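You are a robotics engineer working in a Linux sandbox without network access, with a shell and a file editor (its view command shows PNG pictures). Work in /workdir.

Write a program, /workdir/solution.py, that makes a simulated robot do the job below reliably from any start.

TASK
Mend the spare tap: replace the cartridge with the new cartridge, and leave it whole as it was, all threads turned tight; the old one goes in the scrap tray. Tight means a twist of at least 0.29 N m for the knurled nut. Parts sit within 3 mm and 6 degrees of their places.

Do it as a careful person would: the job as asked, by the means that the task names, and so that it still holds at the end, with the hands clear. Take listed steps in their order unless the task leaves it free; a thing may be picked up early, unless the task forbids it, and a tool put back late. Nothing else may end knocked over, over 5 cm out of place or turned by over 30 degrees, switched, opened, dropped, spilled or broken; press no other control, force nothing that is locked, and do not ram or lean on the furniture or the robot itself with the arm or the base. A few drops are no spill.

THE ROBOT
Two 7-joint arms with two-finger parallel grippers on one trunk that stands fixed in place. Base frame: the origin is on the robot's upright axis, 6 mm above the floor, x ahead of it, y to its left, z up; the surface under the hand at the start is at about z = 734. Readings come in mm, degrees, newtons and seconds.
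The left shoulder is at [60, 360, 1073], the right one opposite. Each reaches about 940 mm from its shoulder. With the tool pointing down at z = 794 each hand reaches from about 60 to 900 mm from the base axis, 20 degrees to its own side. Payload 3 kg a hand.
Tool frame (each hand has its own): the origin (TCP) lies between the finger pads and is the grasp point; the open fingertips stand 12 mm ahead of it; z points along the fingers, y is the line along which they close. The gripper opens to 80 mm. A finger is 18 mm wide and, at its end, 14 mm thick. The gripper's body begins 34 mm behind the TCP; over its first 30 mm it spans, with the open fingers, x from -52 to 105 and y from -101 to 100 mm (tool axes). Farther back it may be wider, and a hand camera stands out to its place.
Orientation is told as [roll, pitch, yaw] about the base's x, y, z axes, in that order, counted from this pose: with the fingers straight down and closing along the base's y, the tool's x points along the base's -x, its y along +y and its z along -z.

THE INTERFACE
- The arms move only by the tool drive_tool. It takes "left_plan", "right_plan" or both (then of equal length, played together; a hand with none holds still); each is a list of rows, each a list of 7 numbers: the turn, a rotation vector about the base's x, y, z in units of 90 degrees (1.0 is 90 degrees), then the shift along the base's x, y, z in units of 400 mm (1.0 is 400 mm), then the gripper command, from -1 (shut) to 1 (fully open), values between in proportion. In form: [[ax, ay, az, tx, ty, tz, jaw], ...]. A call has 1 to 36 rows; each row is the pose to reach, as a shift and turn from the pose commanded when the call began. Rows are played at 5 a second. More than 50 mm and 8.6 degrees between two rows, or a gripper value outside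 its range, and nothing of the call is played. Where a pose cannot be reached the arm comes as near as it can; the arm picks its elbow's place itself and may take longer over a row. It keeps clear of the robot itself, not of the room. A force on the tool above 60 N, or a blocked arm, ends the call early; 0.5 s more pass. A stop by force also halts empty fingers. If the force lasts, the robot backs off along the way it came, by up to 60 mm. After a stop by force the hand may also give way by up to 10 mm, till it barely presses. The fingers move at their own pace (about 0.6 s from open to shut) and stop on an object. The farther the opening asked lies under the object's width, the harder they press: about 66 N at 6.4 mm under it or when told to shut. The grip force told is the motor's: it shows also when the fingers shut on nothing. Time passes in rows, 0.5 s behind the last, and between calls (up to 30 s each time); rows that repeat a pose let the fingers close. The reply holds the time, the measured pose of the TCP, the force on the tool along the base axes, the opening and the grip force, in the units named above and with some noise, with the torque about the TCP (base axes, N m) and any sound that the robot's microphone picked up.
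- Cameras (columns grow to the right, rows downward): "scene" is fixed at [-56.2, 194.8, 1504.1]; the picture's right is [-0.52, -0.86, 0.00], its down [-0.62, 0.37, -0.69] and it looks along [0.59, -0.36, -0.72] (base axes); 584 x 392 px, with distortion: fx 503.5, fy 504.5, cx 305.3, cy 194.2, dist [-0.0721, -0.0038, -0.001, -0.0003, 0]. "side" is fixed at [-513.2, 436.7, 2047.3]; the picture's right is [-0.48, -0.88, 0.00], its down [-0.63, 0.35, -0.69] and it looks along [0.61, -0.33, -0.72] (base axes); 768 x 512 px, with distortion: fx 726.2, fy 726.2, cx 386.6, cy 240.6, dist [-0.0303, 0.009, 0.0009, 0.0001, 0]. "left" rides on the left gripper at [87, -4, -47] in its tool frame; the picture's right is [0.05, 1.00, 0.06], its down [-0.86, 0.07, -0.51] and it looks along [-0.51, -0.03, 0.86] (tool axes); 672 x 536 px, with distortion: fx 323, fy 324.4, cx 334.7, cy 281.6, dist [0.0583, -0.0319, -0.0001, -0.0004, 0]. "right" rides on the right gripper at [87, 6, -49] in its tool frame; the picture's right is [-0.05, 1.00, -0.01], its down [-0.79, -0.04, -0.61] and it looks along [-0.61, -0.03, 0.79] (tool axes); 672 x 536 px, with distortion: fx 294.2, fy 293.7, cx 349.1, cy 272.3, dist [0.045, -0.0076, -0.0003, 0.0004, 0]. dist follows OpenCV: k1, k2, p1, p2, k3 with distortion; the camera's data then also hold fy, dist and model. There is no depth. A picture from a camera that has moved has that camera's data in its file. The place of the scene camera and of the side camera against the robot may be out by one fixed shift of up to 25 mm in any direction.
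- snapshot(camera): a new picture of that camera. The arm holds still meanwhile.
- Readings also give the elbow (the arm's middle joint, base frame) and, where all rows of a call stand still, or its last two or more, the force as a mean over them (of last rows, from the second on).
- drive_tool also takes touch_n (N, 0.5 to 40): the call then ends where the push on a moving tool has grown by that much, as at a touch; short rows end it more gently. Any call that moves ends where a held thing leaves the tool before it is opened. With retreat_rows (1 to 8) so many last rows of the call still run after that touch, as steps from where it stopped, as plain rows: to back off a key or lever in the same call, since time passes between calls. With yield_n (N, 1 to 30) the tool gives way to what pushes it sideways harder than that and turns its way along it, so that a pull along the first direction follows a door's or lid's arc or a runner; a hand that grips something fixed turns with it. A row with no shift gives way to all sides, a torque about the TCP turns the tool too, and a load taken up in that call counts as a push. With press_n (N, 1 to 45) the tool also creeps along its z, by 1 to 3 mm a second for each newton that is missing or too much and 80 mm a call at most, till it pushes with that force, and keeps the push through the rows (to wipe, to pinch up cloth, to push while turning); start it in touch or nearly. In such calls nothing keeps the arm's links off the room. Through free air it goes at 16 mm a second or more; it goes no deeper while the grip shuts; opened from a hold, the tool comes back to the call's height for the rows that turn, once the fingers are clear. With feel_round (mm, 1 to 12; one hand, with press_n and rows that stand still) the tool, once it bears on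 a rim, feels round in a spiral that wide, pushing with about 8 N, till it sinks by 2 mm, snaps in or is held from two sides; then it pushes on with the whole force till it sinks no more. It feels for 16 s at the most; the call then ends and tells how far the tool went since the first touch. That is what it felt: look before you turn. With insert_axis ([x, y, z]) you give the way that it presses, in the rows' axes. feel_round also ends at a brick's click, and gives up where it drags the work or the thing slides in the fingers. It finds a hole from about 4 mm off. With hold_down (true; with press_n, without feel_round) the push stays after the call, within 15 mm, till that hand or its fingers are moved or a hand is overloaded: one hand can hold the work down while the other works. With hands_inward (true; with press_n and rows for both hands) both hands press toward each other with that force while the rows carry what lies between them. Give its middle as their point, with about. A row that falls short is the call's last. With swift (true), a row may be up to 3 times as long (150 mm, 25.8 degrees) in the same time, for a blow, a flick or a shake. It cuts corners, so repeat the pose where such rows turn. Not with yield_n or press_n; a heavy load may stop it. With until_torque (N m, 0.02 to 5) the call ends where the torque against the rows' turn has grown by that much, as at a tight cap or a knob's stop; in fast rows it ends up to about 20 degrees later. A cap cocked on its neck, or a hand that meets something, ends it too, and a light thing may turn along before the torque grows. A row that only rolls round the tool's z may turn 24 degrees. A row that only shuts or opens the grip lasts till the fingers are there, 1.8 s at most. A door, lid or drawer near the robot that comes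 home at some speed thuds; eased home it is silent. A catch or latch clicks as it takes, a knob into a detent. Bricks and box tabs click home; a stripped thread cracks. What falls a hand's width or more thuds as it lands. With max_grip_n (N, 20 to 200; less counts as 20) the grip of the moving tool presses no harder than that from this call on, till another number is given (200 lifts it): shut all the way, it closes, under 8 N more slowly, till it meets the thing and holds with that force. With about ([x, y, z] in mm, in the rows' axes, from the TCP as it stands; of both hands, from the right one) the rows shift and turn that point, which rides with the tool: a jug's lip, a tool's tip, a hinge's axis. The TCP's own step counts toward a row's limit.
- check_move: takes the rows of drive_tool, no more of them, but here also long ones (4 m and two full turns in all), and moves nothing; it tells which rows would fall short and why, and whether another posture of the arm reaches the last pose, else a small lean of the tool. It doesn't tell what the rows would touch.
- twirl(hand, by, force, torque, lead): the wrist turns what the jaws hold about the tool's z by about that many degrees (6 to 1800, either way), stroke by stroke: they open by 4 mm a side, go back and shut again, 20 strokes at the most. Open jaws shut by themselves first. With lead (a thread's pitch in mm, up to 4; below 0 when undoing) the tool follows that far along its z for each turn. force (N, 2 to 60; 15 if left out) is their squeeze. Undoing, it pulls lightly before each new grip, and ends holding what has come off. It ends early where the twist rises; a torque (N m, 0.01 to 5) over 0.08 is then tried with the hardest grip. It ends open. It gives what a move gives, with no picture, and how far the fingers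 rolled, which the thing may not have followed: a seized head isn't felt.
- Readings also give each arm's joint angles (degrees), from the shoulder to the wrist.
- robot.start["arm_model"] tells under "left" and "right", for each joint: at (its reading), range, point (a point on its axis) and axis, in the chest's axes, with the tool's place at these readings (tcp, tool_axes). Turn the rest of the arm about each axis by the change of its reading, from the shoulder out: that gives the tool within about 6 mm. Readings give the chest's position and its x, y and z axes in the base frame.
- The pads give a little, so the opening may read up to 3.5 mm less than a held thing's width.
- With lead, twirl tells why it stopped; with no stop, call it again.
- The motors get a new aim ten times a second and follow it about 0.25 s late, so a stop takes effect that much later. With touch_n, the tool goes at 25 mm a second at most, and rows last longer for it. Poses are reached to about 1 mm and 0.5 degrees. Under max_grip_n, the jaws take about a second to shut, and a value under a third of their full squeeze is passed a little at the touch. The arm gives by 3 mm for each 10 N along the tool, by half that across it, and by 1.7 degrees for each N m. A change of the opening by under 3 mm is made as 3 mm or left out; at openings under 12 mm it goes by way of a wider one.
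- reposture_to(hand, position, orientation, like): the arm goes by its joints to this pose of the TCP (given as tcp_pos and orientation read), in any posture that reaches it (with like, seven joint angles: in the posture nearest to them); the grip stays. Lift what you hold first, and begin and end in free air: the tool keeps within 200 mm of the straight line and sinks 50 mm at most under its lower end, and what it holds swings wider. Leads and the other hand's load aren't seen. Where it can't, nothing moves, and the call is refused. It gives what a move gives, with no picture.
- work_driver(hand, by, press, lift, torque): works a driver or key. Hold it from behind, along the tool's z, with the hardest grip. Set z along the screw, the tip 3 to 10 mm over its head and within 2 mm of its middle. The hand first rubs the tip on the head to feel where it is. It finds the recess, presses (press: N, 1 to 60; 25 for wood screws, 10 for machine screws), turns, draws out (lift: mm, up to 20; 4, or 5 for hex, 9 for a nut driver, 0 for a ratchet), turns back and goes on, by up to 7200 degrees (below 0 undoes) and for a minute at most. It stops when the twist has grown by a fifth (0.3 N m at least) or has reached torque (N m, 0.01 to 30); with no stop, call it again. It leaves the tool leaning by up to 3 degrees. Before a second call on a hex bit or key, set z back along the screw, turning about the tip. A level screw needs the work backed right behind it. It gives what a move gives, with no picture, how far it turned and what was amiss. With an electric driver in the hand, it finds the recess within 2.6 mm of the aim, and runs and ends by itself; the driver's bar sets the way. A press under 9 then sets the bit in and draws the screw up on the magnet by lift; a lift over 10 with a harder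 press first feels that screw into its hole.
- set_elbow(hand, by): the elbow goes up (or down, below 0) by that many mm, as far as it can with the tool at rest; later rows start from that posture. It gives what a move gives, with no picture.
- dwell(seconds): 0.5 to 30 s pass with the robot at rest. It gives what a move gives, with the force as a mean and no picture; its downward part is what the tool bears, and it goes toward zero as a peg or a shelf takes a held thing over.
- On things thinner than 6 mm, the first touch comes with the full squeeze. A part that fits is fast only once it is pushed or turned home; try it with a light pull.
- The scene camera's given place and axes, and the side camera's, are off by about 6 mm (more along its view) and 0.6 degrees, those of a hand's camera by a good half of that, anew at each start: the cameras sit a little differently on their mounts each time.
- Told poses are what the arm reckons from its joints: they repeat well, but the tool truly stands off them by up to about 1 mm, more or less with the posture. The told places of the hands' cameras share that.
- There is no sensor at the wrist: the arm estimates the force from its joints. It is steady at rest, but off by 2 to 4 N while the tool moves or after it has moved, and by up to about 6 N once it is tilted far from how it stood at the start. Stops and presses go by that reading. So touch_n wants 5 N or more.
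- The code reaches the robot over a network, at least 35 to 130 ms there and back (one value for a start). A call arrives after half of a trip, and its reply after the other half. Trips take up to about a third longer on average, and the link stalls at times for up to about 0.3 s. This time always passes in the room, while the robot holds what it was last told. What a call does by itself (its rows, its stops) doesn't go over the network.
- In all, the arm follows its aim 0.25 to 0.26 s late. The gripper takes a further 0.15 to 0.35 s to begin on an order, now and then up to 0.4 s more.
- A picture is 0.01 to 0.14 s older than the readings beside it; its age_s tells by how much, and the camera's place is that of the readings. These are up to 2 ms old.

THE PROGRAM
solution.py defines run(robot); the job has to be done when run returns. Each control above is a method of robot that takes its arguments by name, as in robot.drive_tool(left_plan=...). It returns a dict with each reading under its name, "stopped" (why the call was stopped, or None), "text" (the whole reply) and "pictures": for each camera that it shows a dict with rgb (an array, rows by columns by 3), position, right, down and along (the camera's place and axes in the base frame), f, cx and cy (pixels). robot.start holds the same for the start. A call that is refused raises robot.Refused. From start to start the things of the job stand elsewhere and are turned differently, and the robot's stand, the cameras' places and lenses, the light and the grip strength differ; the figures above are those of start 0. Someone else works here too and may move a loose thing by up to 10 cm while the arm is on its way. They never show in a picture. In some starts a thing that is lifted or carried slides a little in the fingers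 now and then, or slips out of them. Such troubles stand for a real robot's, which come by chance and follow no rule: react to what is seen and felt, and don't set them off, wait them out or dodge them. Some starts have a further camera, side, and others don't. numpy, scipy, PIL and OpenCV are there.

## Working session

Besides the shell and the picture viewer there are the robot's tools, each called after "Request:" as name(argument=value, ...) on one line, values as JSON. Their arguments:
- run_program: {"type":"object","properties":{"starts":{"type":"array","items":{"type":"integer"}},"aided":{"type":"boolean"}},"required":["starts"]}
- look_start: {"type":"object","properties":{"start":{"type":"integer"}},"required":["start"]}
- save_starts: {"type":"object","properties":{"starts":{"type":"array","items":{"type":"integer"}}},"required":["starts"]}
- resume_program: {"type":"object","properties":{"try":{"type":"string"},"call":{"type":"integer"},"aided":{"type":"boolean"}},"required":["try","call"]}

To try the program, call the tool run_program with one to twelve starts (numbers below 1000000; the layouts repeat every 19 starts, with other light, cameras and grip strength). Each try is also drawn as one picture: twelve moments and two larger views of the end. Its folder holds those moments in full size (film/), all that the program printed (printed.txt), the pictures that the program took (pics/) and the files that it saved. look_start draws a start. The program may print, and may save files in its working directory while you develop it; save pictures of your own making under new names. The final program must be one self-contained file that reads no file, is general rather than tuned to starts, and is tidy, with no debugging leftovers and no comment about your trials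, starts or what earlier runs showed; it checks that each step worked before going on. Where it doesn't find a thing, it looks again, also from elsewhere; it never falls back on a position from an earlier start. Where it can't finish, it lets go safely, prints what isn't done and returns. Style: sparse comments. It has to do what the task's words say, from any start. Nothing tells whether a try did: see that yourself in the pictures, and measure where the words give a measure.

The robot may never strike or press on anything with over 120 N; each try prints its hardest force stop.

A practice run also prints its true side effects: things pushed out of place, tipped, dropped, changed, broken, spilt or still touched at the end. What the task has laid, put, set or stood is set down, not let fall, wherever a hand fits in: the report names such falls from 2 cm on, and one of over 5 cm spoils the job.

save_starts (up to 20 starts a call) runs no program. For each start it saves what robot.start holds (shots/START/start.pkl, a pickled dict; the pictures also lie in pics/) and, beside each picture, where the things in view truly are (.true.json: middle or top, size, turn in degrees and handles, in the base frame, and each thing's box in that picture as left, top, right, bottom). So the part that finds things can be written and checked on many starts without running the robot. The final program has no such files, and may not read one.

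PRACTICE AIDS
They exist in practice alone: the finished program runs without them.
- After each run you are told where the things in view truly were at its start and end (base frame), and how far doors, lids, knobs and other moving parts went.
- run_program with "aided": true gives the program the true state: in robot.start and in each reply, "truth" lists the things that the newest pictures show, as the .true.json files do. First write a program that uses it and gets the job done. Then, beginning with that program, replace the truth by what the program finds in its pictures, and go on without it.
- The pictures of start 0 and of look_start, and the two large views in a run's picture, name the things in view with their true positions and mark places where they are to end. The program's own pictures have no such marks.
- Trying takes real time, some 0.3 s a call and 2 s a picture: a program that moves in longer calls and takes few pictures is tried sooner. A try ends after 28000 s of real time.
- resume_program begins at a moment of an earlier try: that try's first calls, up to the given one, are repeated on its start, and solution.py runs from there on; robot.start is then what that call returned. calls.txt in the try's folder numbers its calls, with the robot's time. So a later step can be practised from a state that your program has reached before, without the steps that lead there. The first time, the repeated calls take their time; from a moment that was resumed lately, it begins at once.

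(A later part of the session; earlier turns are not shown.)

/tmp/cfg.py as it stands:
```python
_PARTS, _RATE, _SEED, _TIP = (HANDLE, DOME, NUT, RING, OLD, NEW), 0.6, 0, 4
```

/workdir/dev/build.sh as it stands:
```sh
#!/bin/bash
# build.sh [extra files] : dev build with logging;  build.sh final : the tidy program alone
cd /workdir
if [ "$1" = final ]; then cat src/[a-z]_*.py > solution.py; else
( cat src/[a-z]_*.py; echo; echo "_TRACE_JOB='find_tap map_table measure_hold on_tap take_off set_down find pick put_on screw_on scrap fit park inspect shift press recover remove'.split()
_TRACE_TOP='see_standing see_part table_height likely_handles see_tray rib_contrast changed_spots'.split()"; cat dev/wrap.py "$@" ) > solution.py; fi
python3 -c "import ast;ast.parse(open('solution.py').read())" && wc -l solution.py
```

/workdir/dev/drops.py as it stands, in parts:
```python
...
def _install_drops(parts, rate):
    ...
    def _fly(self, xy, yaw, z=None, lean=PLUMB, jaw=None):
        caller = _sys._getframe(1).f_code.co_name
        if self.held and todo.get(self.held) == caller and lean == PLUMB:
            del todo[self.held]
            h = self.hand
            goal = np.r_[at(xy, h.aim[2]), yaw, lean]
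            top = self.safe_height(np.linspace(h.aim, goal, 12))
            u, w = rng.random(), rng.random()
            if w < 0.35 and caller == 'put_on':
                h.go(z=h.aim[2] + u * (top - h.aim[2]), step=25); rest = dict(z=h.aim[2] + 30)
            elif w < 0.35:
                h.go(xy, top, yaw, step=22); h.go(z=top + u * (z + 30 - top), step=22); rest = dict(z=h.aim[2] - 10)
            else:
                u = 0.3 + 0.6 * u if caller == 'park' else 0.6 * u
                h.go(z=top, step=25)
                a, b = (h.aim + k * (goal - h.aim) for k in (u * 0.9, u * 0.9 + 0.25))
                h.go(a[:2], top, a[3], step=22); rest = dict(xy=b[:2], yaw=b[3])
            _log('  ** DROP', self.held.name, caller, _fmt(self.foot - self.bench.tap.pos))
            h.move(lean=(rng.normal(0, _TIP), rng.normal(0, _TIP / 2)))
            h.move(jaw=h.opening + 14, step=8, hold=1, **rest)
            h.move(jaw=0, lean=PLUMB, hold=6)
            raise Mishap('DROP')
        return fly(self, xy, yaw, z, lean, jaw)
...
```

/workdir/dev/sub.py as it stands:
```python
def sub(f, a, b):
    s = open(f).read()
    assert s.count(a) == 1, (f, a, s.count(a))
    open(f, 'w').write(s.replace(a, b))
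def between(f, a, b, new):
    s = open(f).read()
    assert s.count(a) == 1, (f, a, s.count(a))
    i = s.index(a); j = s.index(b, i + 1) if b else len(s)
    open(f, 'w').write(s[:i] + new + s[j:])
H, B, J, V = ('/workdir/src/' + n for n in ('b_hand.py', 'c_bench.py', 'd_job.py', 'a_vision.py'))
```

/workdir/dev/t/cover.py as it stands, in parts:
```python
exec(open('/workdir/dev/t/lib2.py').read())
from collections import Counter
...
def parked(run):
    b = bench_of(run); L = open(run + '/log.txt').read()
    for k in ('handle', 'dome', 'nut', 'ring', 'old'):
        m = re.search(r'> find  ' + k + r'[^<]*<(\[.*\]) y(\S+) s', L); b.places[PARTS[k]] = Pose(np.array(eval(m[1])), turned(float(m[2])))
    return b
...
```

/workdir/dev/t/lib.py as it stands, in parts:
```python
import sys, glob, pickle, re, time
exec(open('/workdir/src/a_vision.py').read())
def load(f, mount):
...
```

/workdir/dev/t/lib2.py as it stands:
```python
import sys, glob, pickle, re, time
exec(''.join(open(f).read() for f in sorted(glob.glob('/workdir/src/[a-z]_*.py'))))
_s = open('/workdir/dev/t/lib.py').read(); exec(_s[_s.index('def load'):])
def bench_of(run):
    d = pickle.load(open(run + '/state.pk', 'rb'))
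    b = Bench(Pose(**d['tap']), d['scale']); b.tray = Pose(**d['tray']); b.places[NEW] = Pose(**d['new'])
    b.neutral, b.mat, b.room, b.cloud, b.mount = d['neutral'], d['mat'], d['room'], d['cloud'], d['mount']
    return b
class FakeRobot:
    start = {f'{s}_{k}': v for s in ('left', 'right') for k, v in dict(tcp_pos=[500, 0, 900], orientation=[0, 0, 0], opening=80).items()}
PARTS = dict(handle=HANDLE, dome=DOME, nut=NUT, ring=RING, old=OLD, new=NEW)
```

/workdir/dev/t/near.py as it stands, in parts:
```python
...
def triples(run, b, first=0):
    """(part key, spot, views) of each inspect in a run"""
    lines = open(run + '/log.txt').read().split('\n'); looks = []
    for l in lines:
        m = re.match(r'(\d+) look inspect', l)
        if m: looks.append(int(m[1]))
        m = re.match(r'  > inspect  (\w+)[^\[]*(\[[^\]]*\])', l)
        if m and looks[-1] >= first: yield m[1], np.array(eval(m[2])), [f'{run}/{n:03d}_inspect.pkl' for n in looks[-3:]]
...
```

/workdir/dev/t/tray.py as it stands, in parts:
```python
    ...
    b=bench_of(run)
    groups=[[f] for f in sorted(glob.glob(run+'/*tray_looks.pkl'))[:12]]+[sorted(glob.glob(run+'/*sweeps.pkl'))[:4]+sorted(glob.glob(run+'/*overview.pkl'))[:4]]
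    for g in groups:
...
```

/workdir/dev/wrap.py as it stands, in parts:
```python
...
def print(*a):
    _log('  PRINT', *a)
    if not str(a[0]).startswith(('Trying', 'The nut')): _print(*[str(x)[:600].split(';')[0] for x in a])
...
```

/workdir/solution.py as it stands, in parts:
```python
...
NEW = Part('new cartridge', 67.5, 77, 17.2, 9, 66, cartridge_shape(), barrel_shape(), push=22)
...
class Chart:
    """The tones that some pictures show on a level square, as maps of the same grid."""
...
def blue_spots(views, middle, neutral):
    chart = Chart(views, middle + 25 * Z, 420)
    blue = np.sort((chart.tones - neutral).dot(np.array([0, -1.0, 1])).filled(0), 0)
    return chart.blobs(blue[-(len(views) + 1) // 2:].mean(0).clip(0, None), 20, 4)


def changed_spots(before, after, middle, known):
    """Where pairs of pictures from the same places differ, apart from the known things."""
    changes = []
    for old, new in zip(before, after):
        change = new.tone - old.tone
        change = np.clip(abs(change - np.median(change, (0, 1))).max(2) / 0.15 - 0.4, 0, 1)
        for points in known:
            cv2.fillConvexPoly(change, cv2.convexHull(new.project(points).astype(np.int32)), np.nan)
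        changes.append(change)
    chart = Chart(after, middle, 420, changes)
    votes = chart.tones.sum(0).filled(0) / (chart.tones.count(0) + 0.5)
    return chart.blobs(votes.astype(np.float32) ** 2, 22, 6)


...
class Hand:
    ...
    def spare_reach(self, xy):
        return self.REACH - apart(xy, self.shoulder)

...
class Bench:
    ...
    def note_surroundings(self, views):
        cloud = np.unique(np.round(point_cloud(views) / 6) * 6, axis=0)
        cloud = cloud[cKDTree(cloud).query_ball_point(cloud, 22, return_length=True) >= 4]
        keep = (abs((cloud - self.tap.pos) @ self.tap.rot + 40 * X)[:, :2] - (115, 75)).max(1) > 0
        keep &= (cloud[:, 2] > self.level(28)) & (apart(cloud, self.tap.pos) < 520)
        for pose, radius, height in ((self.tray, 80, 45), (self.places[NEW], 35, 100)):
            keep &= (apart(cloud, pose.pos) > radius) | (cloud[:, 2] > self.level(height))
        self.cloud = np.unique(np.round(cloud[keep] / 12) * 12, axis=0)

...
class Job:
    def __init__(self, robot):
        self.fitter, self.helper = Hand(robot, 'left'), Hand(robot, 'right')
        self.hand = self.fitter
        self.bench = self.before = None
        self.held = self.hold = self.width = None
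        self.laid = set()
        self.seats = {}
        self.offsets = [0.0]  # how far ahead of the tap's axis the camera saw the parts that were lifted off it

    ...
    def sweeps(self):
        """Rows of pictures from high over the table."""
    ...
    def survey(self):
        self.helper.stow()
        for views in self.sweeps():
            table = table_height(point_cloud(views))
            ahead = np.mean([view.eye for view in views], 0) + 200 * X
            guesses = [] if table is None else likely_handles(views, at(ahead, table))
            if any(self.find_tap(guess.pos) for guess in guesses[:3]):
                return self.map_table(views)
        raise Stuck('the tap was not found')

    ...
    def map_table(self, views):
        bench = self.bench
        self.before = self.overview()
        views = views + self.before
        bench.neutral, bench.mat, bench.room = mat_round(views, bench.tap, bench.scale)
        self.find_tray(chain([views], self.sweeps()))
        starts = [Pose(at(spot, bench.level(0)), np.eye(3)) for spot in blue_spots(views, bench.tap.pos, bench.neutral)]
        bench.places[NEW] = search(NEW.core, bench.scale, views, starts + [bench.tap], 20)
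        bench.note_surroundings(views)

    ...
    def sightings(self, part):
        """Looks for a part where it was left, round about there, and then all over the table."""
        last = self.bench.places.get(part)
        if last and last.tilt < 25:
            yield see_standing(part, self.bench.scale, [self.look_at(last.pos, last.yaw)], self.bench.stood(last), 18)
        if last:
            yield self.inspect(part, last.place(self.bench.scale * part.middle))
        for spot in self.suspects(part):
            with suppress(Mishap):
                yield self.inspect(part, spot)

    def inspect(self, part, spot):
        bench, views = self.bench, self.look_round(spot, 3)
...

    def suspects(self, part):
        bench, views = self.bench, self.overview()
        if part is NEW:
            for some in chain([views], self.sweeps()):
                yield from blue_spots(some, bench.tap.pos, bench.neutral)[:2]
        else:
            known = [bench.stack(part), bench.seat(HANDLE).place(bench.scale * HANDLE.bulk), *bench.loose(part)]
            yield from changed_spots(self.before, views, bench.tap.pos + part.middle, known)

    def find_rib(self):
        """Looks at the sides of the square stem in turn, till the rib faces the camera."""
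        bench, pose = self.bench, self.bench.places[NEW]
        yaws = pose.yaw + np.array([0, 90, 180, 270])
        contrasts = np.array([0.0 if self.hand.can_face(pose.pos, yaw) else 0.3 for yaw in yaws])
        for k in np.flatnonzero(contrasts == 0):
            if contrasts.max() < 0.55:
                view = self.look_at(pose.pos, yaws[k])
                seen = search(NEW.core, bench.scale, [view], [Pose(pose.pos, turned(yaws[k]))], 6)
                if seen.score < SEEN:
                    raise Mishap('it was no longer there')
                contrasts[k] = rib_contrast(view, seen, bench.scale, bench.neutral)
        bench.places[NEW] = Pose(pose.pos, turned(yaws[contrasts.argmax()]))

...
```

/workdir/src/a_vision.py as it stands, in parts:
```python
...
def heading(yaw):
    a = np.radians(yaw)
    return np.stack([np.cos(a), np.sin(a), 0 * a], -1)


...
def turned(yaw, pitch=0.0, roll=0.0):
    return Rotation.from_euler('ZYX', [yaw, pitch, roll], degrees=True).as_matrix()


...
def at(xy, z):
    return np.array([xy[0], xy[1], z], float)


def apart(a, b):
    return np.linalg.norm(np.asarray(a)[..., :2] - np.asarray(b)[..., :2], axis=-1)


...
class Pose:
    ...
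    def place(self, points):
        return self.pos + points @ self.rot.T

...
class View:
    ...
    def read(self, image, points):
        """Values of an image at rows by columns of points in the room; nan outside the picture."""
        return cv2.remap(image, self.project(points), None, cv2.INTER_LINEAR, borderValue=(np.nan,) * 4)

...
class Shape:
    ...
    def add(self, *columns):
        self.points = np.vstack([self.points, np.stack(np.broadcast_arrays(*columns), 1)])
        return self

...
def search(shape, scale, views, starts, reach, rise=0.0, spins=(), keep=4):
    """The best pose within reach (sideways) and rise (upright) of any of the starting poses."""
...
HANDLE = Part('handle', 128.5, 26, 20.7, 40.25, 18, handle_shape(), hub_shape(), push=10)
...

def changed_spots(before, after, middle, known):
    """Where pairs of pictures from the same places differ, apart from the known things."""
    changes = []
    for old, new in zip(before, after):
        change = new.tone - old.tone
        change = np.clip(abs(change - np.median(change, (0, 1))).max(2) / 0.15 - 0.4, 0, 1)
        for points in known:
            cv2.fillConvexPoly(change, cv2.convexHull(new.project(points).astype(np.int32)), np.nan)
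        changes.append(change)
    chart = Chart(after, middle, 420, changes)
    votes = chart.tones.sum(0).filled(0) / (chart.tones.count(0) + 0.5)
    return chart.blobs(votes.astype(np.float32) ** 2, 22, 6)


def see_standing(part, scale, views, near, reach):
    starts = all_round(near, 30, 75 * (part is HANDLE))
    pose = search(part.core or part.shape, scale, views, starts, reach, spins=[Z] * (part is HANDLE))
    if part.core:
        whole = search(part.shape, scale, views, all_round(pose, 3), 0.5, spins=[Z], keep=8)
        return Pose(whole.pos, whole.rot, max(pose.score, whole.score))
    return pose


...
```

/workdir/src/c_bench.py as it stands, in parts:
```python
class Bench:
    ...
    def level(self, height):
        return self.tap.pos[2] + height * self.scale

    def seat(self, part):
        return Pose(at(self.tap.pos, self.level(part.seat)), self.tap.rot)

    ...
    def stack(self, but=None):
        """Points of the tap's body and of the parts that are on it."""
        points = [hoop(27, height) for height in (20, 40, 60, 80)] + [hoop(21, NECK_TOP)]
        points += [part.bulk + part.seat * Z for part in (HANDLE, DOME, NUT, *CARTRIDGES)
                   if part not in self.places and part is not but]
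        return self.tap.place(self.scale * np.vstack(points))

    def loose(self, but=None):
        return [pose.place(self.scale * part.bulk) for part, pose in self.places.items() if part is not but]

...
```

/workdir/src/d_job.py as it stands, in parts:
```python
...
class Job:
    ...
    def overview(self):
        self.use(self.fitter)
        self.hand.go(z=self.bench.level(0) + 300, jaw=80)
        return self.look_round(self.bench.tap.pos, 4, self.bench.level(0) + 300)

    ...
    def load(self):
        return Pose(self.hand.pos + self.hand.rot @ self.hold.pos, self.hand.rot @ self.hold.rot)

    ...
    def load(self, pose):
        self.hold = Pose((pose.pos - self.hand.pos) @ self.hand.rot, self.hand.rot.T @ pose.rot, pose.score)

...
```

```bash
cd /workdir && cat > dev/t/susp.py <<'E'
exec(open('/workdir/dev/t/lib2.py').read())
import inspect
src=open('/workdir/src/a_vision.py').read(); src=src[src.index('def changed_spots'):src.index('def see_standing')]
for run in sys.argv[2:]:
    b=bench_of(run); fs=sorted(glob.glob(run+'/*overview.pkl')); L=open(run+'/log.txt').read()
    before=[load(f,b.mount) for f in fs[:4]]; done=set()
    for i in range(4,len(fs)-3,4):
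        n=int(fs[i+3][len(run)+1:][:3]); m=re.search(r'> inspect  (\w+)',L[L.index(f'\n{n} look'):])
        if not m or m[1] in done or m[1]=='new': continue
        done.add(m[1]); part=PARTS[m[1]]; vs=[load(f,b.mount) for f in fs[i:i+4]]; T=vs[-1].d['truth']
        b.places={}
        for k,p in PARTS.items():
            if k in T and (p is part or apart(T[k]['centre'],b.tap.pos)>45):
                b.places[p]=Pose(at(T[k]['centre'],b.level(0))+33*(p is HANDLE)*heading(T[k]['yaw']+90),turned(T[k]['yaw']+90))
        known=[b.stack(part), b.seat(HANDLE).place(b.scale*HANDLE.bulk), *b.loose(part)]
        out=[]
        for half in sys.argv[1].split(','):
            exec(src.replace('420',half).replace('640',half))
            sp=changed_spots(before,vs,b.tap.pos+part.middle,known); out.append(apart(sp,T[m[1]]['centre']).round().astype(int).tolist())
        print(run[-2:],m[1],round(apart(T[m[1]]['centre'],b.tap.pos)),*out)
E
python3 dev/t/susp.py 420,640 runs/023_* runs/024_start3[37] runs/024_start41 runs/020_start15
```

```text
23 dome 110 [31, 9, 193, 512, 568, 412] [31, 853, 9, 783, 618, 803]
23 ring 188 [109, 2, 274, 184, 324, 236] [109, 2, 274, 184, 324, 236]
23 nut 106 [168, 108, 85, 89, 103, 544] [168, 108, 85, 89, 103, 713]
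23 handle 232 [330, 236, 240, 752, 214, 99] [330, 236, 408, 782, 579, 240]
26 handle 159 [35, 21, 660, 320, 513, 327] [35, 21, 709, 891, 963, 661]
26 dome 102 [26, 21, 32, 249, 205, 393] [26, 21, 32, 594, 704, 653]
26 nut 385 [284, 20, 27, 324, 362, 153] [284, 23, 27, 324, 362, 153]
26 ring 123 [2, 198, 82, 228, 75, 313] [2, 198, 82, 228, 75, 313]
27 old 56 [103, 8, 117, 144, 90, 133] [103, 8, 117, 144, 90, 133]
28 handle 371 [66, 33, 108, 36, 178, 895] [66, 40, 33, 108, 1172, 290]
28 nut 264 [22, 139, 74, 242, 114, 155] [22, 139, 74, 242, 999, 114]
28 old 193 [506, 15, 493, 569, 59, 565] [506, 15, 493, 569, 59, 565]
29 old 156 [7, 167, 217, 559, 240, 111] [7, 167, 217, 798, 741, 600]
30 nut 615 [683, 737, 587, 370, 706, 397] [683, 737, 587, 1242, 370, 676]
31 nut 190 [121, 19, 194, 176, 411, 134] [121, 19, 194, 176, 434, 520]
31 old 135 [10, 198, 381, 450, 343, 372] [10, 198, 381, 450, 343, 372]
32 ring 112 [2, 189, 117, 204, 162, 69] [2, 189, 117, 204, 162, 69]
33 nut 133 [8, 72, 143, 244, 672, 331] [8, 72, 143, 244, 507, 616]
37 handle 137 [92, 38, 272, 604, 348, 378] [92, 38, 272, 604, 804, 951]
41 nut 125 [8, 123, 135, 233, 212, 304] [8, 123, 135, 233, 212, 738]
15 handle 190 [46, 24, 524, 539, 544, 332] [46, 24, 729, 524, 540, 509]
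15 ring 196 [287, 148, 59, 205, 240, 313] [287, 148, 59, 205, 240, 313]
```

```bash
cd /workdir && python3 - <<'E'
exec(open('/workdir/dev/sub.py').read())
sub(V, "chart = Chart(after, middle, 420, changes)", "chart = Chart(after, middle, 640, changes)")
sub(V, "** 2, 22, 6)", "** 2, 22, 5)")
sub(B, "apart(cloud, self.tap.pos) < 520", "apart(cloud, self.tap.pos) < 750")
sub(J, "        self.bench = self.before = None\n", "        self.bench, self.before = None, []\n")
sub(J, """        for views in self.sweeps():
            table =""", """        self.before = []
        for views in self.sweeps():
            self.before.append(views)
            table =""")
sub(J, """        self.before = self.overview()
        views = views + self.before
""", """        self.before.insert(0, self.overview())
        views = views + self.before[0]
""")
between(J, "    def suspects(self, part):", "    def find_rib", '''    def suspects(self, part):
        bench = self.bench
        looks = chain([self.overview()], self.sweeps())
        if part is NEW:
            for views in looks:
                yield from blue_spots(views, bench.tap.pos, bench.neutral)[:2]
        known = [bench.stack(part), bench.seat(HANDLE).place(bench.scale * HANDLE.bulk), *bench.loose(part)]
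        for before, views in zip(self.before, looks):
            yield from changed_spots(before, views, bench.tap.pos + part.middle, known)

''')
sub(J, """        for spot in self.suspects(part):
            with suppress(Mishap):
                yield self.inspect(part, spot)
""", """        for spot in self.suspects(part):
            if self.hand.spare_reach(spot) > -150:
                with suppress(Mishap):
                    yield self.inspect(part, spot)
""")
sub(V, "chart = Chart(views, middle + 25 * Z, 420)", "chart = Chart(views, middle + 25 * Z, 420)")
sub('dev/drops.py', "u = 0.3 + 0.6 * u if caller == 'park' else 0.6 * u", "u = 0.8 * u")
E
echo "_PARTS,_RATE,_SEED,_TIP=(HANDLE,DOME,NUT,RING,OLD,NEW),0.33,1,2" > /tmp/cfg.py; dev/build.sh /tmp/cfg.py dev/drops.py; python3 dev/t/cover.py 1 3 runs/024_start33; python3 - <<'E'
import ast,builtins
t=ast.parse(open('/workdir/solution.py').read())
names={n.id for n in ast.walk(t) if isinstance(n,ast.Name) and isinstance(n.ctx,ast.Load)}
defs={n.id for n in ast.walk(t) if isinstance(n,ast.Name) and not isinstance(n.ctx,ast.Load)}|{n.name for n in ast.walk(t) if isinstance(n,(ast.FunctionDef,ast.ClassDef,ast.ExceptHandler))}|{n.arg for n in ast.walk(t) if isinstance(n,ast.arg)}|{(a.asname or a.name) for n in ast.walk(t) if isinstance(n,(ast.Import,ast.ImportFrom)) for a in n.names}
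print(names-defs-set(dir(builtins)))
E
```

```text
1617 solution.py
Counter({'l-up': 2, 'l-lie': 1}) 1.256493091583252
set()
```

Request:
run_program(starts=[42,45,46,47,48,49,50,51], aided=true)

```text
start 42: the program ran to its end; ended at 805 s after 456 calls; force stops 0; side effects: none; picture: runs/027_start42/film.png
truly, at the start (base frame, mm): new cartridge middle [545.0, 134.0, 776.0], turned 140.0 degrees; cover dome middle [484.0, 20.0, 839.0], turned -93.0 degrees; mixer handle middle [452.0, 22.0, 879.0], turned -93.0 degrees; scrap top [501.0, -143.0, 743.0], turned -86.0 degrees; pink soap bottle middle [624.0, -304.0, 788.0], turned -88.0 degrees; scrap tray middle [501.0, -143.0, 751.0], turned -86.0 degrees; palm brush middle [475.0, -293.0, 776.0], turned -131.0 degrees; green soap bottle middle [651.0, -405.0, 788.0], turned -88.0 degrees; spare tap leaflet middle [810.0, 36.0, 871.0], turned -88.0 degrees; pink pump head middle [496.0, -410.0, 749.0], turned -101.0 degrees
truly, at the end (base frame, mm): new cartridge middle [482.0, 20.0, 842.0], turned -93.0 degrees; cover dome middle [484.0, 20.0, 839.0], turned 47.0 degrees; mixer handle middle [452.0, 22.0, 879.0], turned -93.0 degrees; cartridge middle [498.0, -143.0, 780.0], turned -89.0 degrees; scrap top [501.0, -143.0, 743.0], turned -86.0 degrees; cream gift box right front ear middle [372.0, 523.0, 740.0], turned to -0.0 degrees (shut 90.0, open 0.0); drip grid middle [417.0, -519.0, 749.0], turned -88.0 degrees; cream gift box front wall middle [422.0, 626.0, 740.0], turned to 0.0 degrees (shut 90.0, open 0.0); cream gift box right outer wall middle [444.0, 479.0, 740.0], turned to -0.0 degrees (shut 90.0, open 0.0); cream gift box right wall top middle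 [429.0, 450.0, 740.0], turned to 0.0 degrees (shut 90.0, open 0.0); cream gift box right inner wall middle [415.0, 421.0, 740.0], turned to 0.0 degrees (shut 90.0, open 0.0); cream gift box middle [498.0, 589.0, 740.0], turned -116.0 degrees
truly, parts that move: cream gift box right inner wall turns from 90 (shut) to 0 (open) degrees: 0 at the start, 0 to 0 on the way, 0 at the end; cream gift box right wall top turns from 90 (shut) to 0 (open) degrees: 0 at the start, 0 to 0 on the way, 0 at the end; cream gift box right back ear turns from 90 (shut) to 0 (open) degrees: 0 at the start, 0 to 0 on the way, 0 at the end; cream gift box right outer wall turns from 90 (shut) to 0 (open) degrees: -0 at the start, -0 to -0 on the way, -0 at the end; cream gift box right lid wing turns from 90 (shut) to 0 (open) degrees: 0 at the start, 0 to 0 on the way, 0 at the end; cream gift box right front ear turns from 90 (shut) to 0 (open) degrees: -0 at the start, -0 to -0 on the way, -0 at the end; cream gift box tuck flap turns from 90 (shut) to 0 (open) degrees: -0 at the start, -0 to -0 on the way, -0 at the end; cream gift box lid turns from 90 (shut) to 0 (open) degrees: -0 at the start, -0 to -0 on the way, -0 at the end
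The tap is mended.
calls 456 t 805.2 cpu 75

start 45: the program ran to its end; ended at 1394 s after 641 calls; force stops 0; side effects: none; picture: runs/027_start45/film.png
truly, at the start (base frame, mm): new cartridge middle [577.0, 125.0, 782.0], turned -85.0 degrees; cover dome middle [443.0, 110.0, 847.0], turned -85.0 degrees; mixer handle middle [410.0, 107.0, 889.0], turned -85.0 degrees; scrap top [471.0, -24.0, 748.0], turned -92.0 degrees; pink soap bottle middle [630.0, -187.0, 793.0], turned -107.0 degrees; green soap bottle middle [587.0, -291.0, 793.0], turned -85.0 degrees; pink pump head middle [517.0, -242.0, 754.0], turned -69.0 degrees; palm brush middle [426.0, -234.0, 778.0], turned -42.0 degrees; scrap tray middle [471.0, -24.0, 756.0], turned -92.0 degrees; cream gift box right inner wall middle [442.0, 407.0, 745.0], turned to 0.0 degrees (shut 90.0, open 0.0); cream gift box right wall top middle [436.0, 438.0, 745.0], turned to 0.0 degrees (shut 90.0, open 0.0); spare tap leaflet middle [718.0, 229.0, 876.0], turned -80.0 degrees; cream gift box right outer wall middle [431.0, 470.0, 745.0], turned to -0.0 degrees (shut 90.0, open 0.0); soap set leaflet middle [861.0, -429.0, 876.0], turned -85.0 degrees; cream gift box right front ear middle [346.0, 463.0, 745.0], turned to -0.0 degrees (shut 90.0, open 0.0); cream gift box right back ear middle [512.0, 492.0, 745.0], turned to 0.0 degrees (shut 90.0, open 0.0)
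truly, at the end (base frame, mm): new cartridge middle [441.0, 110.0, 850.0], turned -85.0 degrees; cover dome middle [443.0, 110.0, 847.0], turned -85.0 degrees; mixer handle middle [410.0, 107.0, 889.0], turned -85.0 degrees; cartridge middle [470.0, -26.0, 786.0], turned -75.0 degrees; scrap top [471.0, -24.0, 748.0], turned -92.0 degrees; cream gift box front wall middle [325.0, 591.0, 745.0], turned to 0.0 degrees (shut 90.0, open 0.0); cream gift box right front ear middle [345.0, 478.0, 745.0], turned to 0.0 degrees (shut 90.0, open 0.0); cream gift box middle [409.0, 605.0, 745.0], turned -81.0 degrees; cream gift box right outer wall middle [429.0, 484.0, 745.0], turned to -0.0 degrees (shut 90.0, open 0.0); drip grid middle [464.0, -526.0, 754.0], turned -97.0 degrees; cream gift box right wall top middle [434.0, 452.0, 745.0], turned to 0.1 degrees (shut 90.0, open 0.0); cream gift box right inner wall middle [439.0, 420.0, 745.0], turned to -0.1 degrees (shut 90.0, open 0.0); cream gift box left front ear middle [308.0, 704.0, 745.0], turned to 0.0 degrees (shut 90.0, open 0.0); cream gift box back wall middle [494.0, 618.0, 745.0], turned to -0.0 degrees (shut 90.0, open 0.0); cream gift box right back ear middle [511.0, 505.0, 745.0], turned to 0.0 degrees (shut 90.0, open 0.0); cream gift box left outer wall middle [389.0, 725.0, 745.0], turned to 0.0 degrees (shut 90.0, open 0.0)
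truly, parts that move: cream gift box right inner wall turns from 90 (shut) to 0 (open) degrees: 0 at the start, -0.1 to 0 on the way, -0.1 at the end; cream gift box right wall top turns from 90 (shut) to 0 (open) degrees: 0 at the start, 0 to 0.1 on the way, 0.1 at the end; cream gift box right outer wall turns from 90 (shut) to 0 (open) degrees: -0 at the start, -0 to -0 on the way, -0 at the end; cream gift box right front ear turns from 90 (shut) to 0 (open) degrees: -0 at the start, -0 to -0 on the way, 0 at the end; cream gift box right back ear turns from 90 (shut) to 0 (open) degrees: 0 at the start, 0 to 0 on the way, 0 at the end; cream gift box right lid wing turns from 90 (shut) to 0 (open) degrees: 0 at the start, 0 to 0 on the way, 0 at the end; cream gift box front wall turns from 90 (shut) to 0 (open) degrees: 0 at the start, 0 to 0 on the way, 0 at the end; cream gift box back wall turns from 90 (shut) to 0 (open) degrees: -0 at the start, -0 to -0 on the way, -0 at the end
The tap is mended.
calls 641 t 1394.4 cpu 382

start 46: the program ran to its end; ended at 2175 s after 1049 calls; force stops 0; side effects: none; picture: runs/027_start46/film.png
truly, at the start (base frame, mm): new cartridge middle [533.0, 194.0, 787.0], turned -62.0 degrees; cover dome middle [579.0, 63.0, 857.0], turned -93.0 degrees; mixer handle middle [543.0, 64.0, 901.0], turned -93.0 degrees; scrap top [600.0, -63.0, 750.0], turned -104.0 degrees; palm brush middle [490.0, -293.0, 782.0], turned -87.0 degrees; scrap tray middle [600.0, -63.0, 758.0], turned -104.0 degrees; pink pump head middle [604.0, -296.0, 757.0], turned -53.0 degrees; green soap bottle middle [664.0, -343.0, 795.0], turned -112.0 degrees; pink soap bottle middle [733.0, -253.0, 795.0], turned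 -136.0 degrees; spare tap leaflet middle [806.0, 47.0, 879.0], turned -88.0 degrees
truly, at the end (base frame, mm): new cartridge middle [577.0, 63.0, 859.0], turned -93.0 degrees; thrust ring middle [579.0, 62.0, 864.0], turned -93.0 degrees; knurled nut middle [575.0, 59.0, 889.0], turned 125.0 degrees; cover dome middle [630.0, 195.0, 772.0], turned -57.0 degrees; mixer handle middle [490.0, -62.0, 764.0], turned -82.0 degrees; cartridge middle [597.0, -61.0, 791.0], turned -108.0 degrees; scrap top [601.0, -63.0, 750.0], turned -104.0 degrees; cream gift box left front ear middle [427.0, 529.0, 747.0], turned to -0.0 degrees (shut 90.0, open 0.0); cream gift box left inner wall middle [432.0, 639.0, 747.0], turned to 0.0 degrees (shut 90.0, open 0.0); cream gift box left wall top middle [455.0, 618.0, 747.0], turned to 0.0 degrees (shut 90.0, open 0.0); cream gift box left outer wall middle [479.0, 595.0, 747.0], turned to -0.0 degrees (shut 90.0, open 0.0); drip grid middle [514.0, -480.0, 758.0], turned -89.0 degrees
truly, parts that move: cream gift box right front ear turns from 90 (shut) to 0 (open) degrees: -0 at the start, -0 to -0 on the way, -0 at the end; cream gift box front wall turns from 90 (shut) to 0 (open) degrees: 0 at the start, 0 to 0 on the way, 0 at the end; cream gift box left front ear turns from 90 (shut) to 0 (open) degrees: -0 at the start, -0 to -0 on the way, -0 at the end; cream gift box right outer wall turns from 90 (shut) to 0 (open) degrees: -0 at the start, -0 to -0 on the way, -0 at the end; cream gift box right wall top turns from 90 (shut) to 0 (open) degrees: 0 at the start, 0 to 0 on the way, 0 at the end; cream gift box right inner wall turns from 90 (shut) to 0 (open) degrees: 0 at the start, 0 to 0 on the way, 0 at the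 end; cream gift box right back ear turns from 90 (shut) to 0 (open) degrees: 0 at the start, 0 to 0 on the way, 0 at the end; cream gift box back wall turns from 90 (shut) to 0 (open) degrees: -0 at the start, -0 to -0 on the way, -0 at the end
Not done: fit the nut
calls 1049 t 2174.7 cpu 623

start 47: the program ran to its end; ended at 686 s after 428 calls; force stops 0; side effects: none; picture: runs/027_start47/film.png
truly, at the start (base frame, mm): new cartridge middle [617.0, 56.0, 778.0], turned -154.0 degrees; cover dome middle [551.0, 84.0, 847.0], turned -89.0 degrees; mixer handle middle [516.0, 83.0, 891.0], turned -89.0 degrees; scrap top [564.0, -76.0, 741.0], turned -86.0 degrees; cream gift box right front ear middle [517.0, 412.0, 738.0], turned to -0.0 degrees (shut 90.0, open 0.0); palm brush middle [488.0, -234.0, 770.0], turned -68.0 degrees; cream gift box right inner wall middle [625.0, 435.0, 738.0], turned to 0.0 degrees (shut 90.0, open 0.0); cream gift box right wall top middle [600.0, 454.0, 738.0], turned to 0.0 degrees (shut 90.0, open 0.0); cream gift box right outer wall middle [574.0, 474.0, 738.0], turned to -0.0 degrees (shut 90.0, open 0.0); pink pump head middle [592.0, -268.0, 748.0], turned -98.0 degrees; cream gift box front wall middle [425.0, 482.0, 738.0], turned to 0.0 degrees (shut 90.0, open 0.0); green soap bottle middle [673.0, -324.0, 786.0], turned -97.0 degrees; scrap tray middle [564.0, -76.0, 749.0], turned -86.0 degrees; cream gift box middle [477.0, 549.0, 738.0], turned -38.0 degrees; pink soap bottle middle [748.0, -229.0, 786.0], turned -111.0 degrees; cream gift box right back ear middle [619.0, 545.0, 738.0], turned to 0.0 degrees (shut 90.0, open 0.0)
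truly, at the end (base frame, mm): 
truly, parts that move: cream gift box right front ear turns from 90 (shut) to 0 (open) degrees: -0 at the start, -0 to -0 on the way, -0 at the end; cream gift box right inner wall turns from 90 (shut) to 0 (open) degrees: 0 at the start, 0 to 0 on the way, 0 at the end; cream gift box right wall top turns from 90 (shut) to 0 (open) degrees: 0 at the start, 0 to 0 on the way, 0 at the end; cream gift box right outer wall turns from 90 (shut) to 0 (open) degrees: -0 at the start, -0 to -0 on the way, -0 at the end; cream gift box front wall turns from 90 (shut) to 0 (open) degrees: 0 at the start, 0 to 0 on the way, 0 at the end; cream gift box right back ear turns from 90 (shut) to 0 (open) degrees: 0 at the start, 0 to 0 on the way, 0 at the end; cream gift box back wall turns from 90 (shut) to 0 (open) degrees: -0 at the start, -0 to -0 on the way, -0 at the end; cream gift box left front ear turns from 90 (shut) to 0 (open) degrees: -0 at the start, -0 to -0 on the way, -0 at the end
Not done: fit the ring
calls 428 t 686.3 cpu 82

start 48: the program ran to its end; ended at 667 s after 382 calls; force stops 0; side effects: none; picture: runs/027_start48/film.png
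truly, at the start (base frame, mm): new cartridge middle [618.0, 300.0, 769.0], turned -148.0 degrees; cover dome middle [546.0, 83.0, 833.0], turned -91.0 degrees; mixer handle middle [514.0, 84.0, 873.0], turned -91.0 degrees; scrap top [562.0, -46.0, 736.0], turned -91.0 degrees; pink soap bottle middle [659.0, -227.0, 781.0], turned -76.0 degrees; cream gift box right inner wall middle [406.0, 429.0, 733.0], turned to 0.0 degrees (shut 90.0, open 0.0); cream gift box right wall top middle [417.0, 459.0, 733.0], turned to 0.0 degrees (shut 90.0, open 0.0); cream gift box right back ear middle [510.0, 468.0, 733.0], turned to 0.0 degrees (shut 90.0, open 0.0); cream gift box right lid wing middle [595.0, 450.0, 733.0], turned to 0.0 degrees (shut 90.0, open 0.0); green soap bottle middle [655.0, -316.0, 781.0], turned -91.0 degrees; cream gift box right outer wall middle [428.0, 490.0, 733.0], turned to -0.0 degrees (shut 90.0, open 0.0); scrap tray middle [562.0, -46.0, 743.0], turned -91.0 degrees; palm brush middle [477.0, -266.0, 767.0], turned -121.0 degrees
truly, at the end (base frame, mm): new cartridge middle [545.0, 83.0, 835.0], turned -91.0 degrees; cover dome middle [546.0, 83.0, 833.0], turned -91.0 degrees; mixer handle middle [514.0, 84.0, 873.0], turned -92.0 degrees; cartridge middle [560.0, -43.0, 773.0], turned -109.0 degrees; scrap top [562.0, -46.0, 736.0], turned -91.0 degrees; cream gift box right front ear middle [351.0, 525.0, 733.0], turned to -0.0 degrees (shut 90.0, open 0.0); cream gift box front wall middle [389.0, 634.0, 733.0], turned to 0.0 degrees (shut 90.0, open 0.0); cream gift box right outer wall middle [428.0, 490.0, 733.0], turned to -0.0 degrees (shut 90.0, open 0.0); cream gift box right wall top middle [417.0, 459.0, 733.0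], turned to 0.0 degrees (shut 90.0, open 0.0); cream gift box right inner wall middle [406.0, 429.0, 733.0], turned to 0.0 degrees (shut 90.0, open 0.0); drip grid middle [482.0, -507.0, 742.0], turned -72.0 degrees; cream gift box middle [469.0, 605.0, 733.0], turned -110.0 degrees
truly, parts that move: cream gift box right inner wall turns from 90 (shut) to 0 (open) degrees: 0 at the start, 0 to 0 on the way, 0 at the end; cream gift box right wall top turns from 90 (shut) to 0 (open) degrees: 0 at the start, 0 to 0 on the way, 0 at the end; cream gift box right back ear turns from 90 (shut) to 0 (open) degrees: 0 at the start, 0 to 0 on the way, 0 at the end; cream gift box right lid wing turns from 90 (shut) to 0 (open) degrees: 0 at the start, 0 to 0 on the way, 0 at the end; cream gift box right outer wall turns from 90 (shut) to 0 (open) degrees: -0 at the start, -0 to -0 on the way, -0 at the end; cream gift box right front ear turns from 90 (shut) to 0 (open) degrees: -0 at the start, -0 to -0 on the way, -0 at the end; cream gift box tuck flap turns from 90 (shut) to 0 (open) degrees: -0 at the start, -0 to -0 on the way, -0 at the end; cream gift box lid turns from 90 (shut) to 0 (open) degrees: -0 at the start, -0 to -0 on the way, -0 at the end
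The tap is mended.
calls 382 t 667.4 cpu 53

start 49: the program ran to its end; ended at 927 s after 477 calls; force stops 0; side effects: none; picture: runs/027_start49/film.png
truly, at the start (base frame, mm): new cartridge middle [436.0, 76.0, 768.0], turned -134.0 degrees; cover dome middle [499.0, -34.0, 831.0], turned -86.0 degrees; mixer handle middle [467.0, -37.0, 871.0], turned -86.0 degrees; scrap top [605.0, 136.0, 735.0], turned -166.0 degrees; cream gift box tuck flap middle [622.0, 318.0, 732.0], turned to -0.0 degrees (shut 90.0, open 0.0); scrap tray middle [605.0, 136.0, 743.0], turned -166.0 degrees; cream gift box lid middle [568.0, 377.0, 732.0], turned to -0.0 degrees (shut 90.0, open 0.0); cream gift box right lid wing middle [493.0, 306.0, 732.0], turned to 0.0 degrees (shut 90.0, open 0.0); cream gift box left lid wing middle [644.0, 446.0, 732.0], turned to 0.0 degrees (shut 90.0, open 0.0); cream gift box back wall middle [511.0, 438.0, 732.0], turned to -0.0 degrees (shut 90.0, open 0.0); cream gift box right back ear middle [426.0, 362.0, 732.0], turned to 0.0 degrees (shut 90.0, open 0.0); palm brush middle [497.0, -382.0, 768.0], turned -64.0 degrees; pink soap bottle middle [644.0, -373.0, 780.0], turned -116.0 degrees; spare tap leaflet middle [816.0, -2.0, 864.0], turned -82.0 degrees; cream gift box left back ear middle [594.0, 517.0, 732.0], turned to 0.0 degrees (shut 90.0, open 0.0); cream gift box middle [453.0, 501.0, 732.0], turned -137.0 degrees
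truly, at the end (base frame, mm): new cartridge middle [498.0, -35.0, 834.0], turned -85.0 degrees; cover dome middle [499.0, -34.0, 831.0], turned -85.0 degrees; mixer handle middle [467.0, -35.0, 871.0], turned -88.0 degrees; cartridge middle [603.0, 152.0, 772.0], turned 117.0 degrees; scrap top [608.0, 142.0, 735.0], turned -167.0 degrees; cream gift box right front ear middle [311.0, 485.0, 732.0], turned to -0.0 degrees (shut 90.0, open 0.0); cream gift box front wall middle [395.0, 564.0, 732.0], turned to 0.0 degrees (shut 90.0, open 0.0); cream gift box right outer wall middle [363.0, 418.0, 732.0], turned to -0.0 degrees (shut 90.0, open 0.0); cream gift box middle [453.0, 501.0, 732.0], turned -137.0 degrees; cream gift box right wall top middle [339.0, 396.0, 732.0], turned to 0.0 degrees (shut 90.0, open 0.0); cream gift box right inner wall middle [316.0, 375.0, 732.0], turned to 0.0 degrees (shut 90.0, open 0.0)
truly, parts that move: cream gift box tuck flap turns from 90 (shut) to 0 (open) degrees: -0 at the start, -0 to -0 on the way, -0 at the end; cream gift box lid turns from 90 (shut) to 0 (open) degrees: -0 at the start, -0 to -0 on the way, -0 at the end; cream gift box right lid wing turns from 90 (shut) to 0 (open) degrees: 0 at the start, 0 to 0 on the way, 0 at the end; cream gift box left lid wing turns from 90 (shut) to 0 (open) degrees: 0 at the start, 0 to 0 on the way, 0 at the end; cream gift box back wall turns from 90 (shut) to 0 (open) degrees: -0 at the start, -0 to -0 on the way, -0 at the end; cream gift box right back ear turns from 90 (shut) to 0 (open) degrees: 0 at the start, 0 to 0 on the way, 0 at the end; cream gift box left back ear turns from 90 (shut) to 0 (open) degrees: 0 at the start, 0 to 0 on the way, 0 at the end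; cream gift box right outer wall turns from 90 (shut) to 0 (open) degrees: -0 at the start, -0 to -0 on the way, -0 at the end
The tap is mended.
calls 477 t 927.4 cpu 163

start 50: the program ran to its end; ended at 4378 s after 1745 calls; force stops 7, the hardest at 107 N; side effects: mx worn was dropped, not set down; picture: runs/027_start50/film.png
truly, at the start (base frame, mm): new cartridge middle [557.0, -199.0, 771.0], turned 114.0 degrees; cover dome middle [468.0, -54.0, 832.0], turned -94.0 degrees; mixer handle middle [437.0, -52.0, 871.0], turned -94.0 degrees; scrap top [368.0, 64.0, 738.0], turned -145.0 degrees; pink soap bottle middle [536.0, -374.0, 783.0], turned -115.0 degrees; green soap bottle middle [607.0, -450.0, 783.0], turned -83.0 degrees; pink pump head middle [465.0, -494.0, 745.0], turned -119.0 degrees; palm brush middle [361.0, -357.0, 769.0], turned -77.0 degrees; cream gift box right inner wall middle [591.0, 291.0, 736.0], turned to 0.0 degrees (shut 90.0, open 0.0); cream gift box right wall top middle [570.0, 315.0, 736.0], turned to 0.0 degrees (shut 90.0, open 0.0); spare tap leaflet middle [747.0, -56.0, 867.0], turned -94.0 degrees; cream gift box right outer wall middle [549.0, 340.0, 736.0], turned to -0.0 degrees (shut 90.0, open 0.0); cream gift box right front ear middle [480.0, 291.0, 736.0], turned to -0.0 degrees (shut 90.0, open 0.0); cream gift box right back ear middle [608.0, 400.0, 736.0], turned to 0.0 degrees (shut 90.0, open 0.0); soap holder middle [533.0, -658.0, 749.0], turned -76.0 degrees
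truly, at the end (base frame, mm): new cartridge middle [467.0, -54.0, 834.0], turned -94.0 degrees; cover dome middle [468.0, -54.0, 832.0], turned -94.0 degrees; mixer handle middle [437.0, -51.0, 871.0], turned -96.0 degrees; cartridge middle [377.0, -15.0, 752.0], turned -58.0 degrees; scrap top [364.0, 68.0, 738.0], turned -147.0 degrees; cream gift box left inner wall middle [348.0, 574.0, 736.0], turned to -0.0 degrees (shut 90.0, open 0.0); cream gift box left wall top middle [368.0, 550.0, 736.0], turned to -0.0 degrees (shut 90.0, open 0.0); cream gift box left outer wall middle [389.0, 526.0, 736.0], turned to 0.0 degrees (shut 90.0, open 0.0); cream gift box left front ear middle [331.0, 465.0, 736.0], turned to 0.0 degrees (shut 90.0, open 0.0); drip grid middle [363.0, -635.0, 746.0], turned -78.0 degrees; palm brush middle [361.0, -357.0, 769.0], turned -77.0 degrees; pink pump head middle [465.0, -494.0, 745.0], turned -119.0 degrees; cream gift box left back ear middle [458.0, 575.0, 736.0], turned to 0.0 degrees (shut 90.0, open 0.0)
truly, parts that move: cream gift box right inner wall turns from 90 (shut) to 0 (open) degrees: 0 at the start, -0.1 to 0 on the way, -0.1 at the end; cream gift box right wall top turns from 90 (shut) to 0 (open) degrees: 0 at the start, -0.1 to 0 on the way, -0.1 at the end; cream gift box right outer wall turns from 90 (shut) to 0 (open) degrees: -0 at the start, -0 to 0.1 on the way, 0.1 at the end; cream gift box right front ear turns from 90 (shut) to 0 (open) degrees: -0 at the start, -0 to -0 on the way, -0 at the end; cream gift box right back ear turns from 90 (shut) to 0 (open) degrees: 0 at the start, 0 to 0 on the way, 0 at the end; cream gift box right lid wing turns from 90 (shut) to 0 (open) degrees: 0 at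 the start, 0 to 0 on the way, 0 at the end; cream gift box front wall turns from 90 (shut) to 0 (open) degrees: 0 at the start, 0 to 0 on the way, 0 at the end; cream gift box left front ear turns from 90 (shut) to 0 (open) degrees: -0 at the start, -0 to -0 on the way, 0 at the end
Not done: put the old cartridge in the scrap tray
calls 1745 t 4377.8 cpu 1890

start 51: the program ran to its end; ended at 1631 s after 903 calls; force stops 0; side effects: mx worn was dropped, not set down; picture: runs/027_start51/film.png
truly, at the start (base frame, mm): new cartridge middle [478.0, 142.0, 770.0], turned 151.0 degrees; cover dome middle [461.0, 54.0, 831.0], turned -85.0 degrees; mixer handle middle [430.0, 51.0, 870.0], turned -85.0 degrees; scrap top [484.0, -85.0, 738.0], turned -97.0 degrees; palm brush middle [465.0, -287.0, 767.0], turned -64.0 degrees; pink pump head middle [523.0, -314.0, 745.0], turned -53.0 degrees; pink soap bottle middle [691.0, -238.0, 783.0], turned -70.0 degrees; scrap tray middle [484.0, -85.0, 746.0], turned -97.0 degrees; spare tap leaflet middle [679.0, 142.0, 867.0], turned -83.0 degrees; green soap bottle middle [667.0, -340.0, 783.0], turned -44.0 degrees; drip grid middle [498.0, -479.0, 746.0], turned -83.0 degrees; cream gift box right inner wall middle [388.0, 422.0, 735.0], turned to 0.0 degrees (shut 90.0, open 0.0)
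truly, at the end (base frame, mm): new cartridge middle [460.0, 53.0, 833.0], turned -84.0 degrees; cover dome middle [461.0, 54.0, 831.0], turned -131.0 degrees; mixer handle middle [430.0, 51.0, 870.0], turned -84.0 degrees; cartridge middle [477.0, -83.0, 774.0], turned 31.0 degrees; scrap top [483.0, -84.0, 738.0], turned -98.0 degrees; cream gift box right front ear middle [302.0, 492.0, 735.0], turned to -0.0 degrees (shut 90.0, open 0.0); cream gift box front wall middle [298.0, 607.0, 735.0], turned to 0.0 degrees (shut 90.0, open 0.0); cream gift box right outer wall middle [386.0, 486.0, 735.0], turned to -0.0 degrees (shut 90.0, open 0.0); cream gift box middle [384.0, 609.0, 735.0], turned -89.0 degrees; cream gift box right wall top middle [387.0, 454.0, 735.0], turned to 0.0 degrees (shut 90.0, open 0.0); cream gift box right inner wall middle [388.0, 422.0, 735.0], turned to 0.0 degrees (shut 90.0, open 0.0); cream gift box right back ear middle [470.0, 496.0, 735.0], turned to 0.0 degrees (shut 90.0, open 0.0); cream gift box back wall middle [469.0, 611.0, 735.0], turned to -0.0 degrees (shut 90.0, open 0.0); drip grid middle [498.0, -479.0, 746.0], turned -83.0 degrees
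truly, parts that move: cream gift box right inner wall turns from 90 (shut) to 0 (open) degrees: 0 at the start, 0 to 0 on the way, 0 at the end; cream gift box right wall top turns from 90 (shut) to 0 (open) degrees: 0 at the start, 0 to 0 on the way, 0 at the end; cream gift box right outer wall turns from 90 (shut) to 0 (open) degrees: -0 at the start, -0 to -0 on the way, -0 at the end; cream gift box right back ear turns from 90 (shut) to 0 (open) degrees: 0 at the start, 0 to 0 on the way, 0 at the end; cream gift box right front ear turns from 90 (shut) to 0 (open) degrees: -0 at the start, -0 to -0 on the way, -0 at the end; cream gift box right lid wing turns from 90 (shut) to 0 (open) degrees: 0 at the start, 0 to 0 on the way, 0 at the end; cream gift box back wall turns from 90 (shut) to 0 (open) degrees: -0 at the start, -0 to -0 on the way, -0 at the end; cream gift box front wall turns from 90 (shut) to 0 (open) degrees: 0 at the start, 0 to 0 on the way, 0 at the end
The tap is mended.
calls 903 t 1630.7 cpu 252
```

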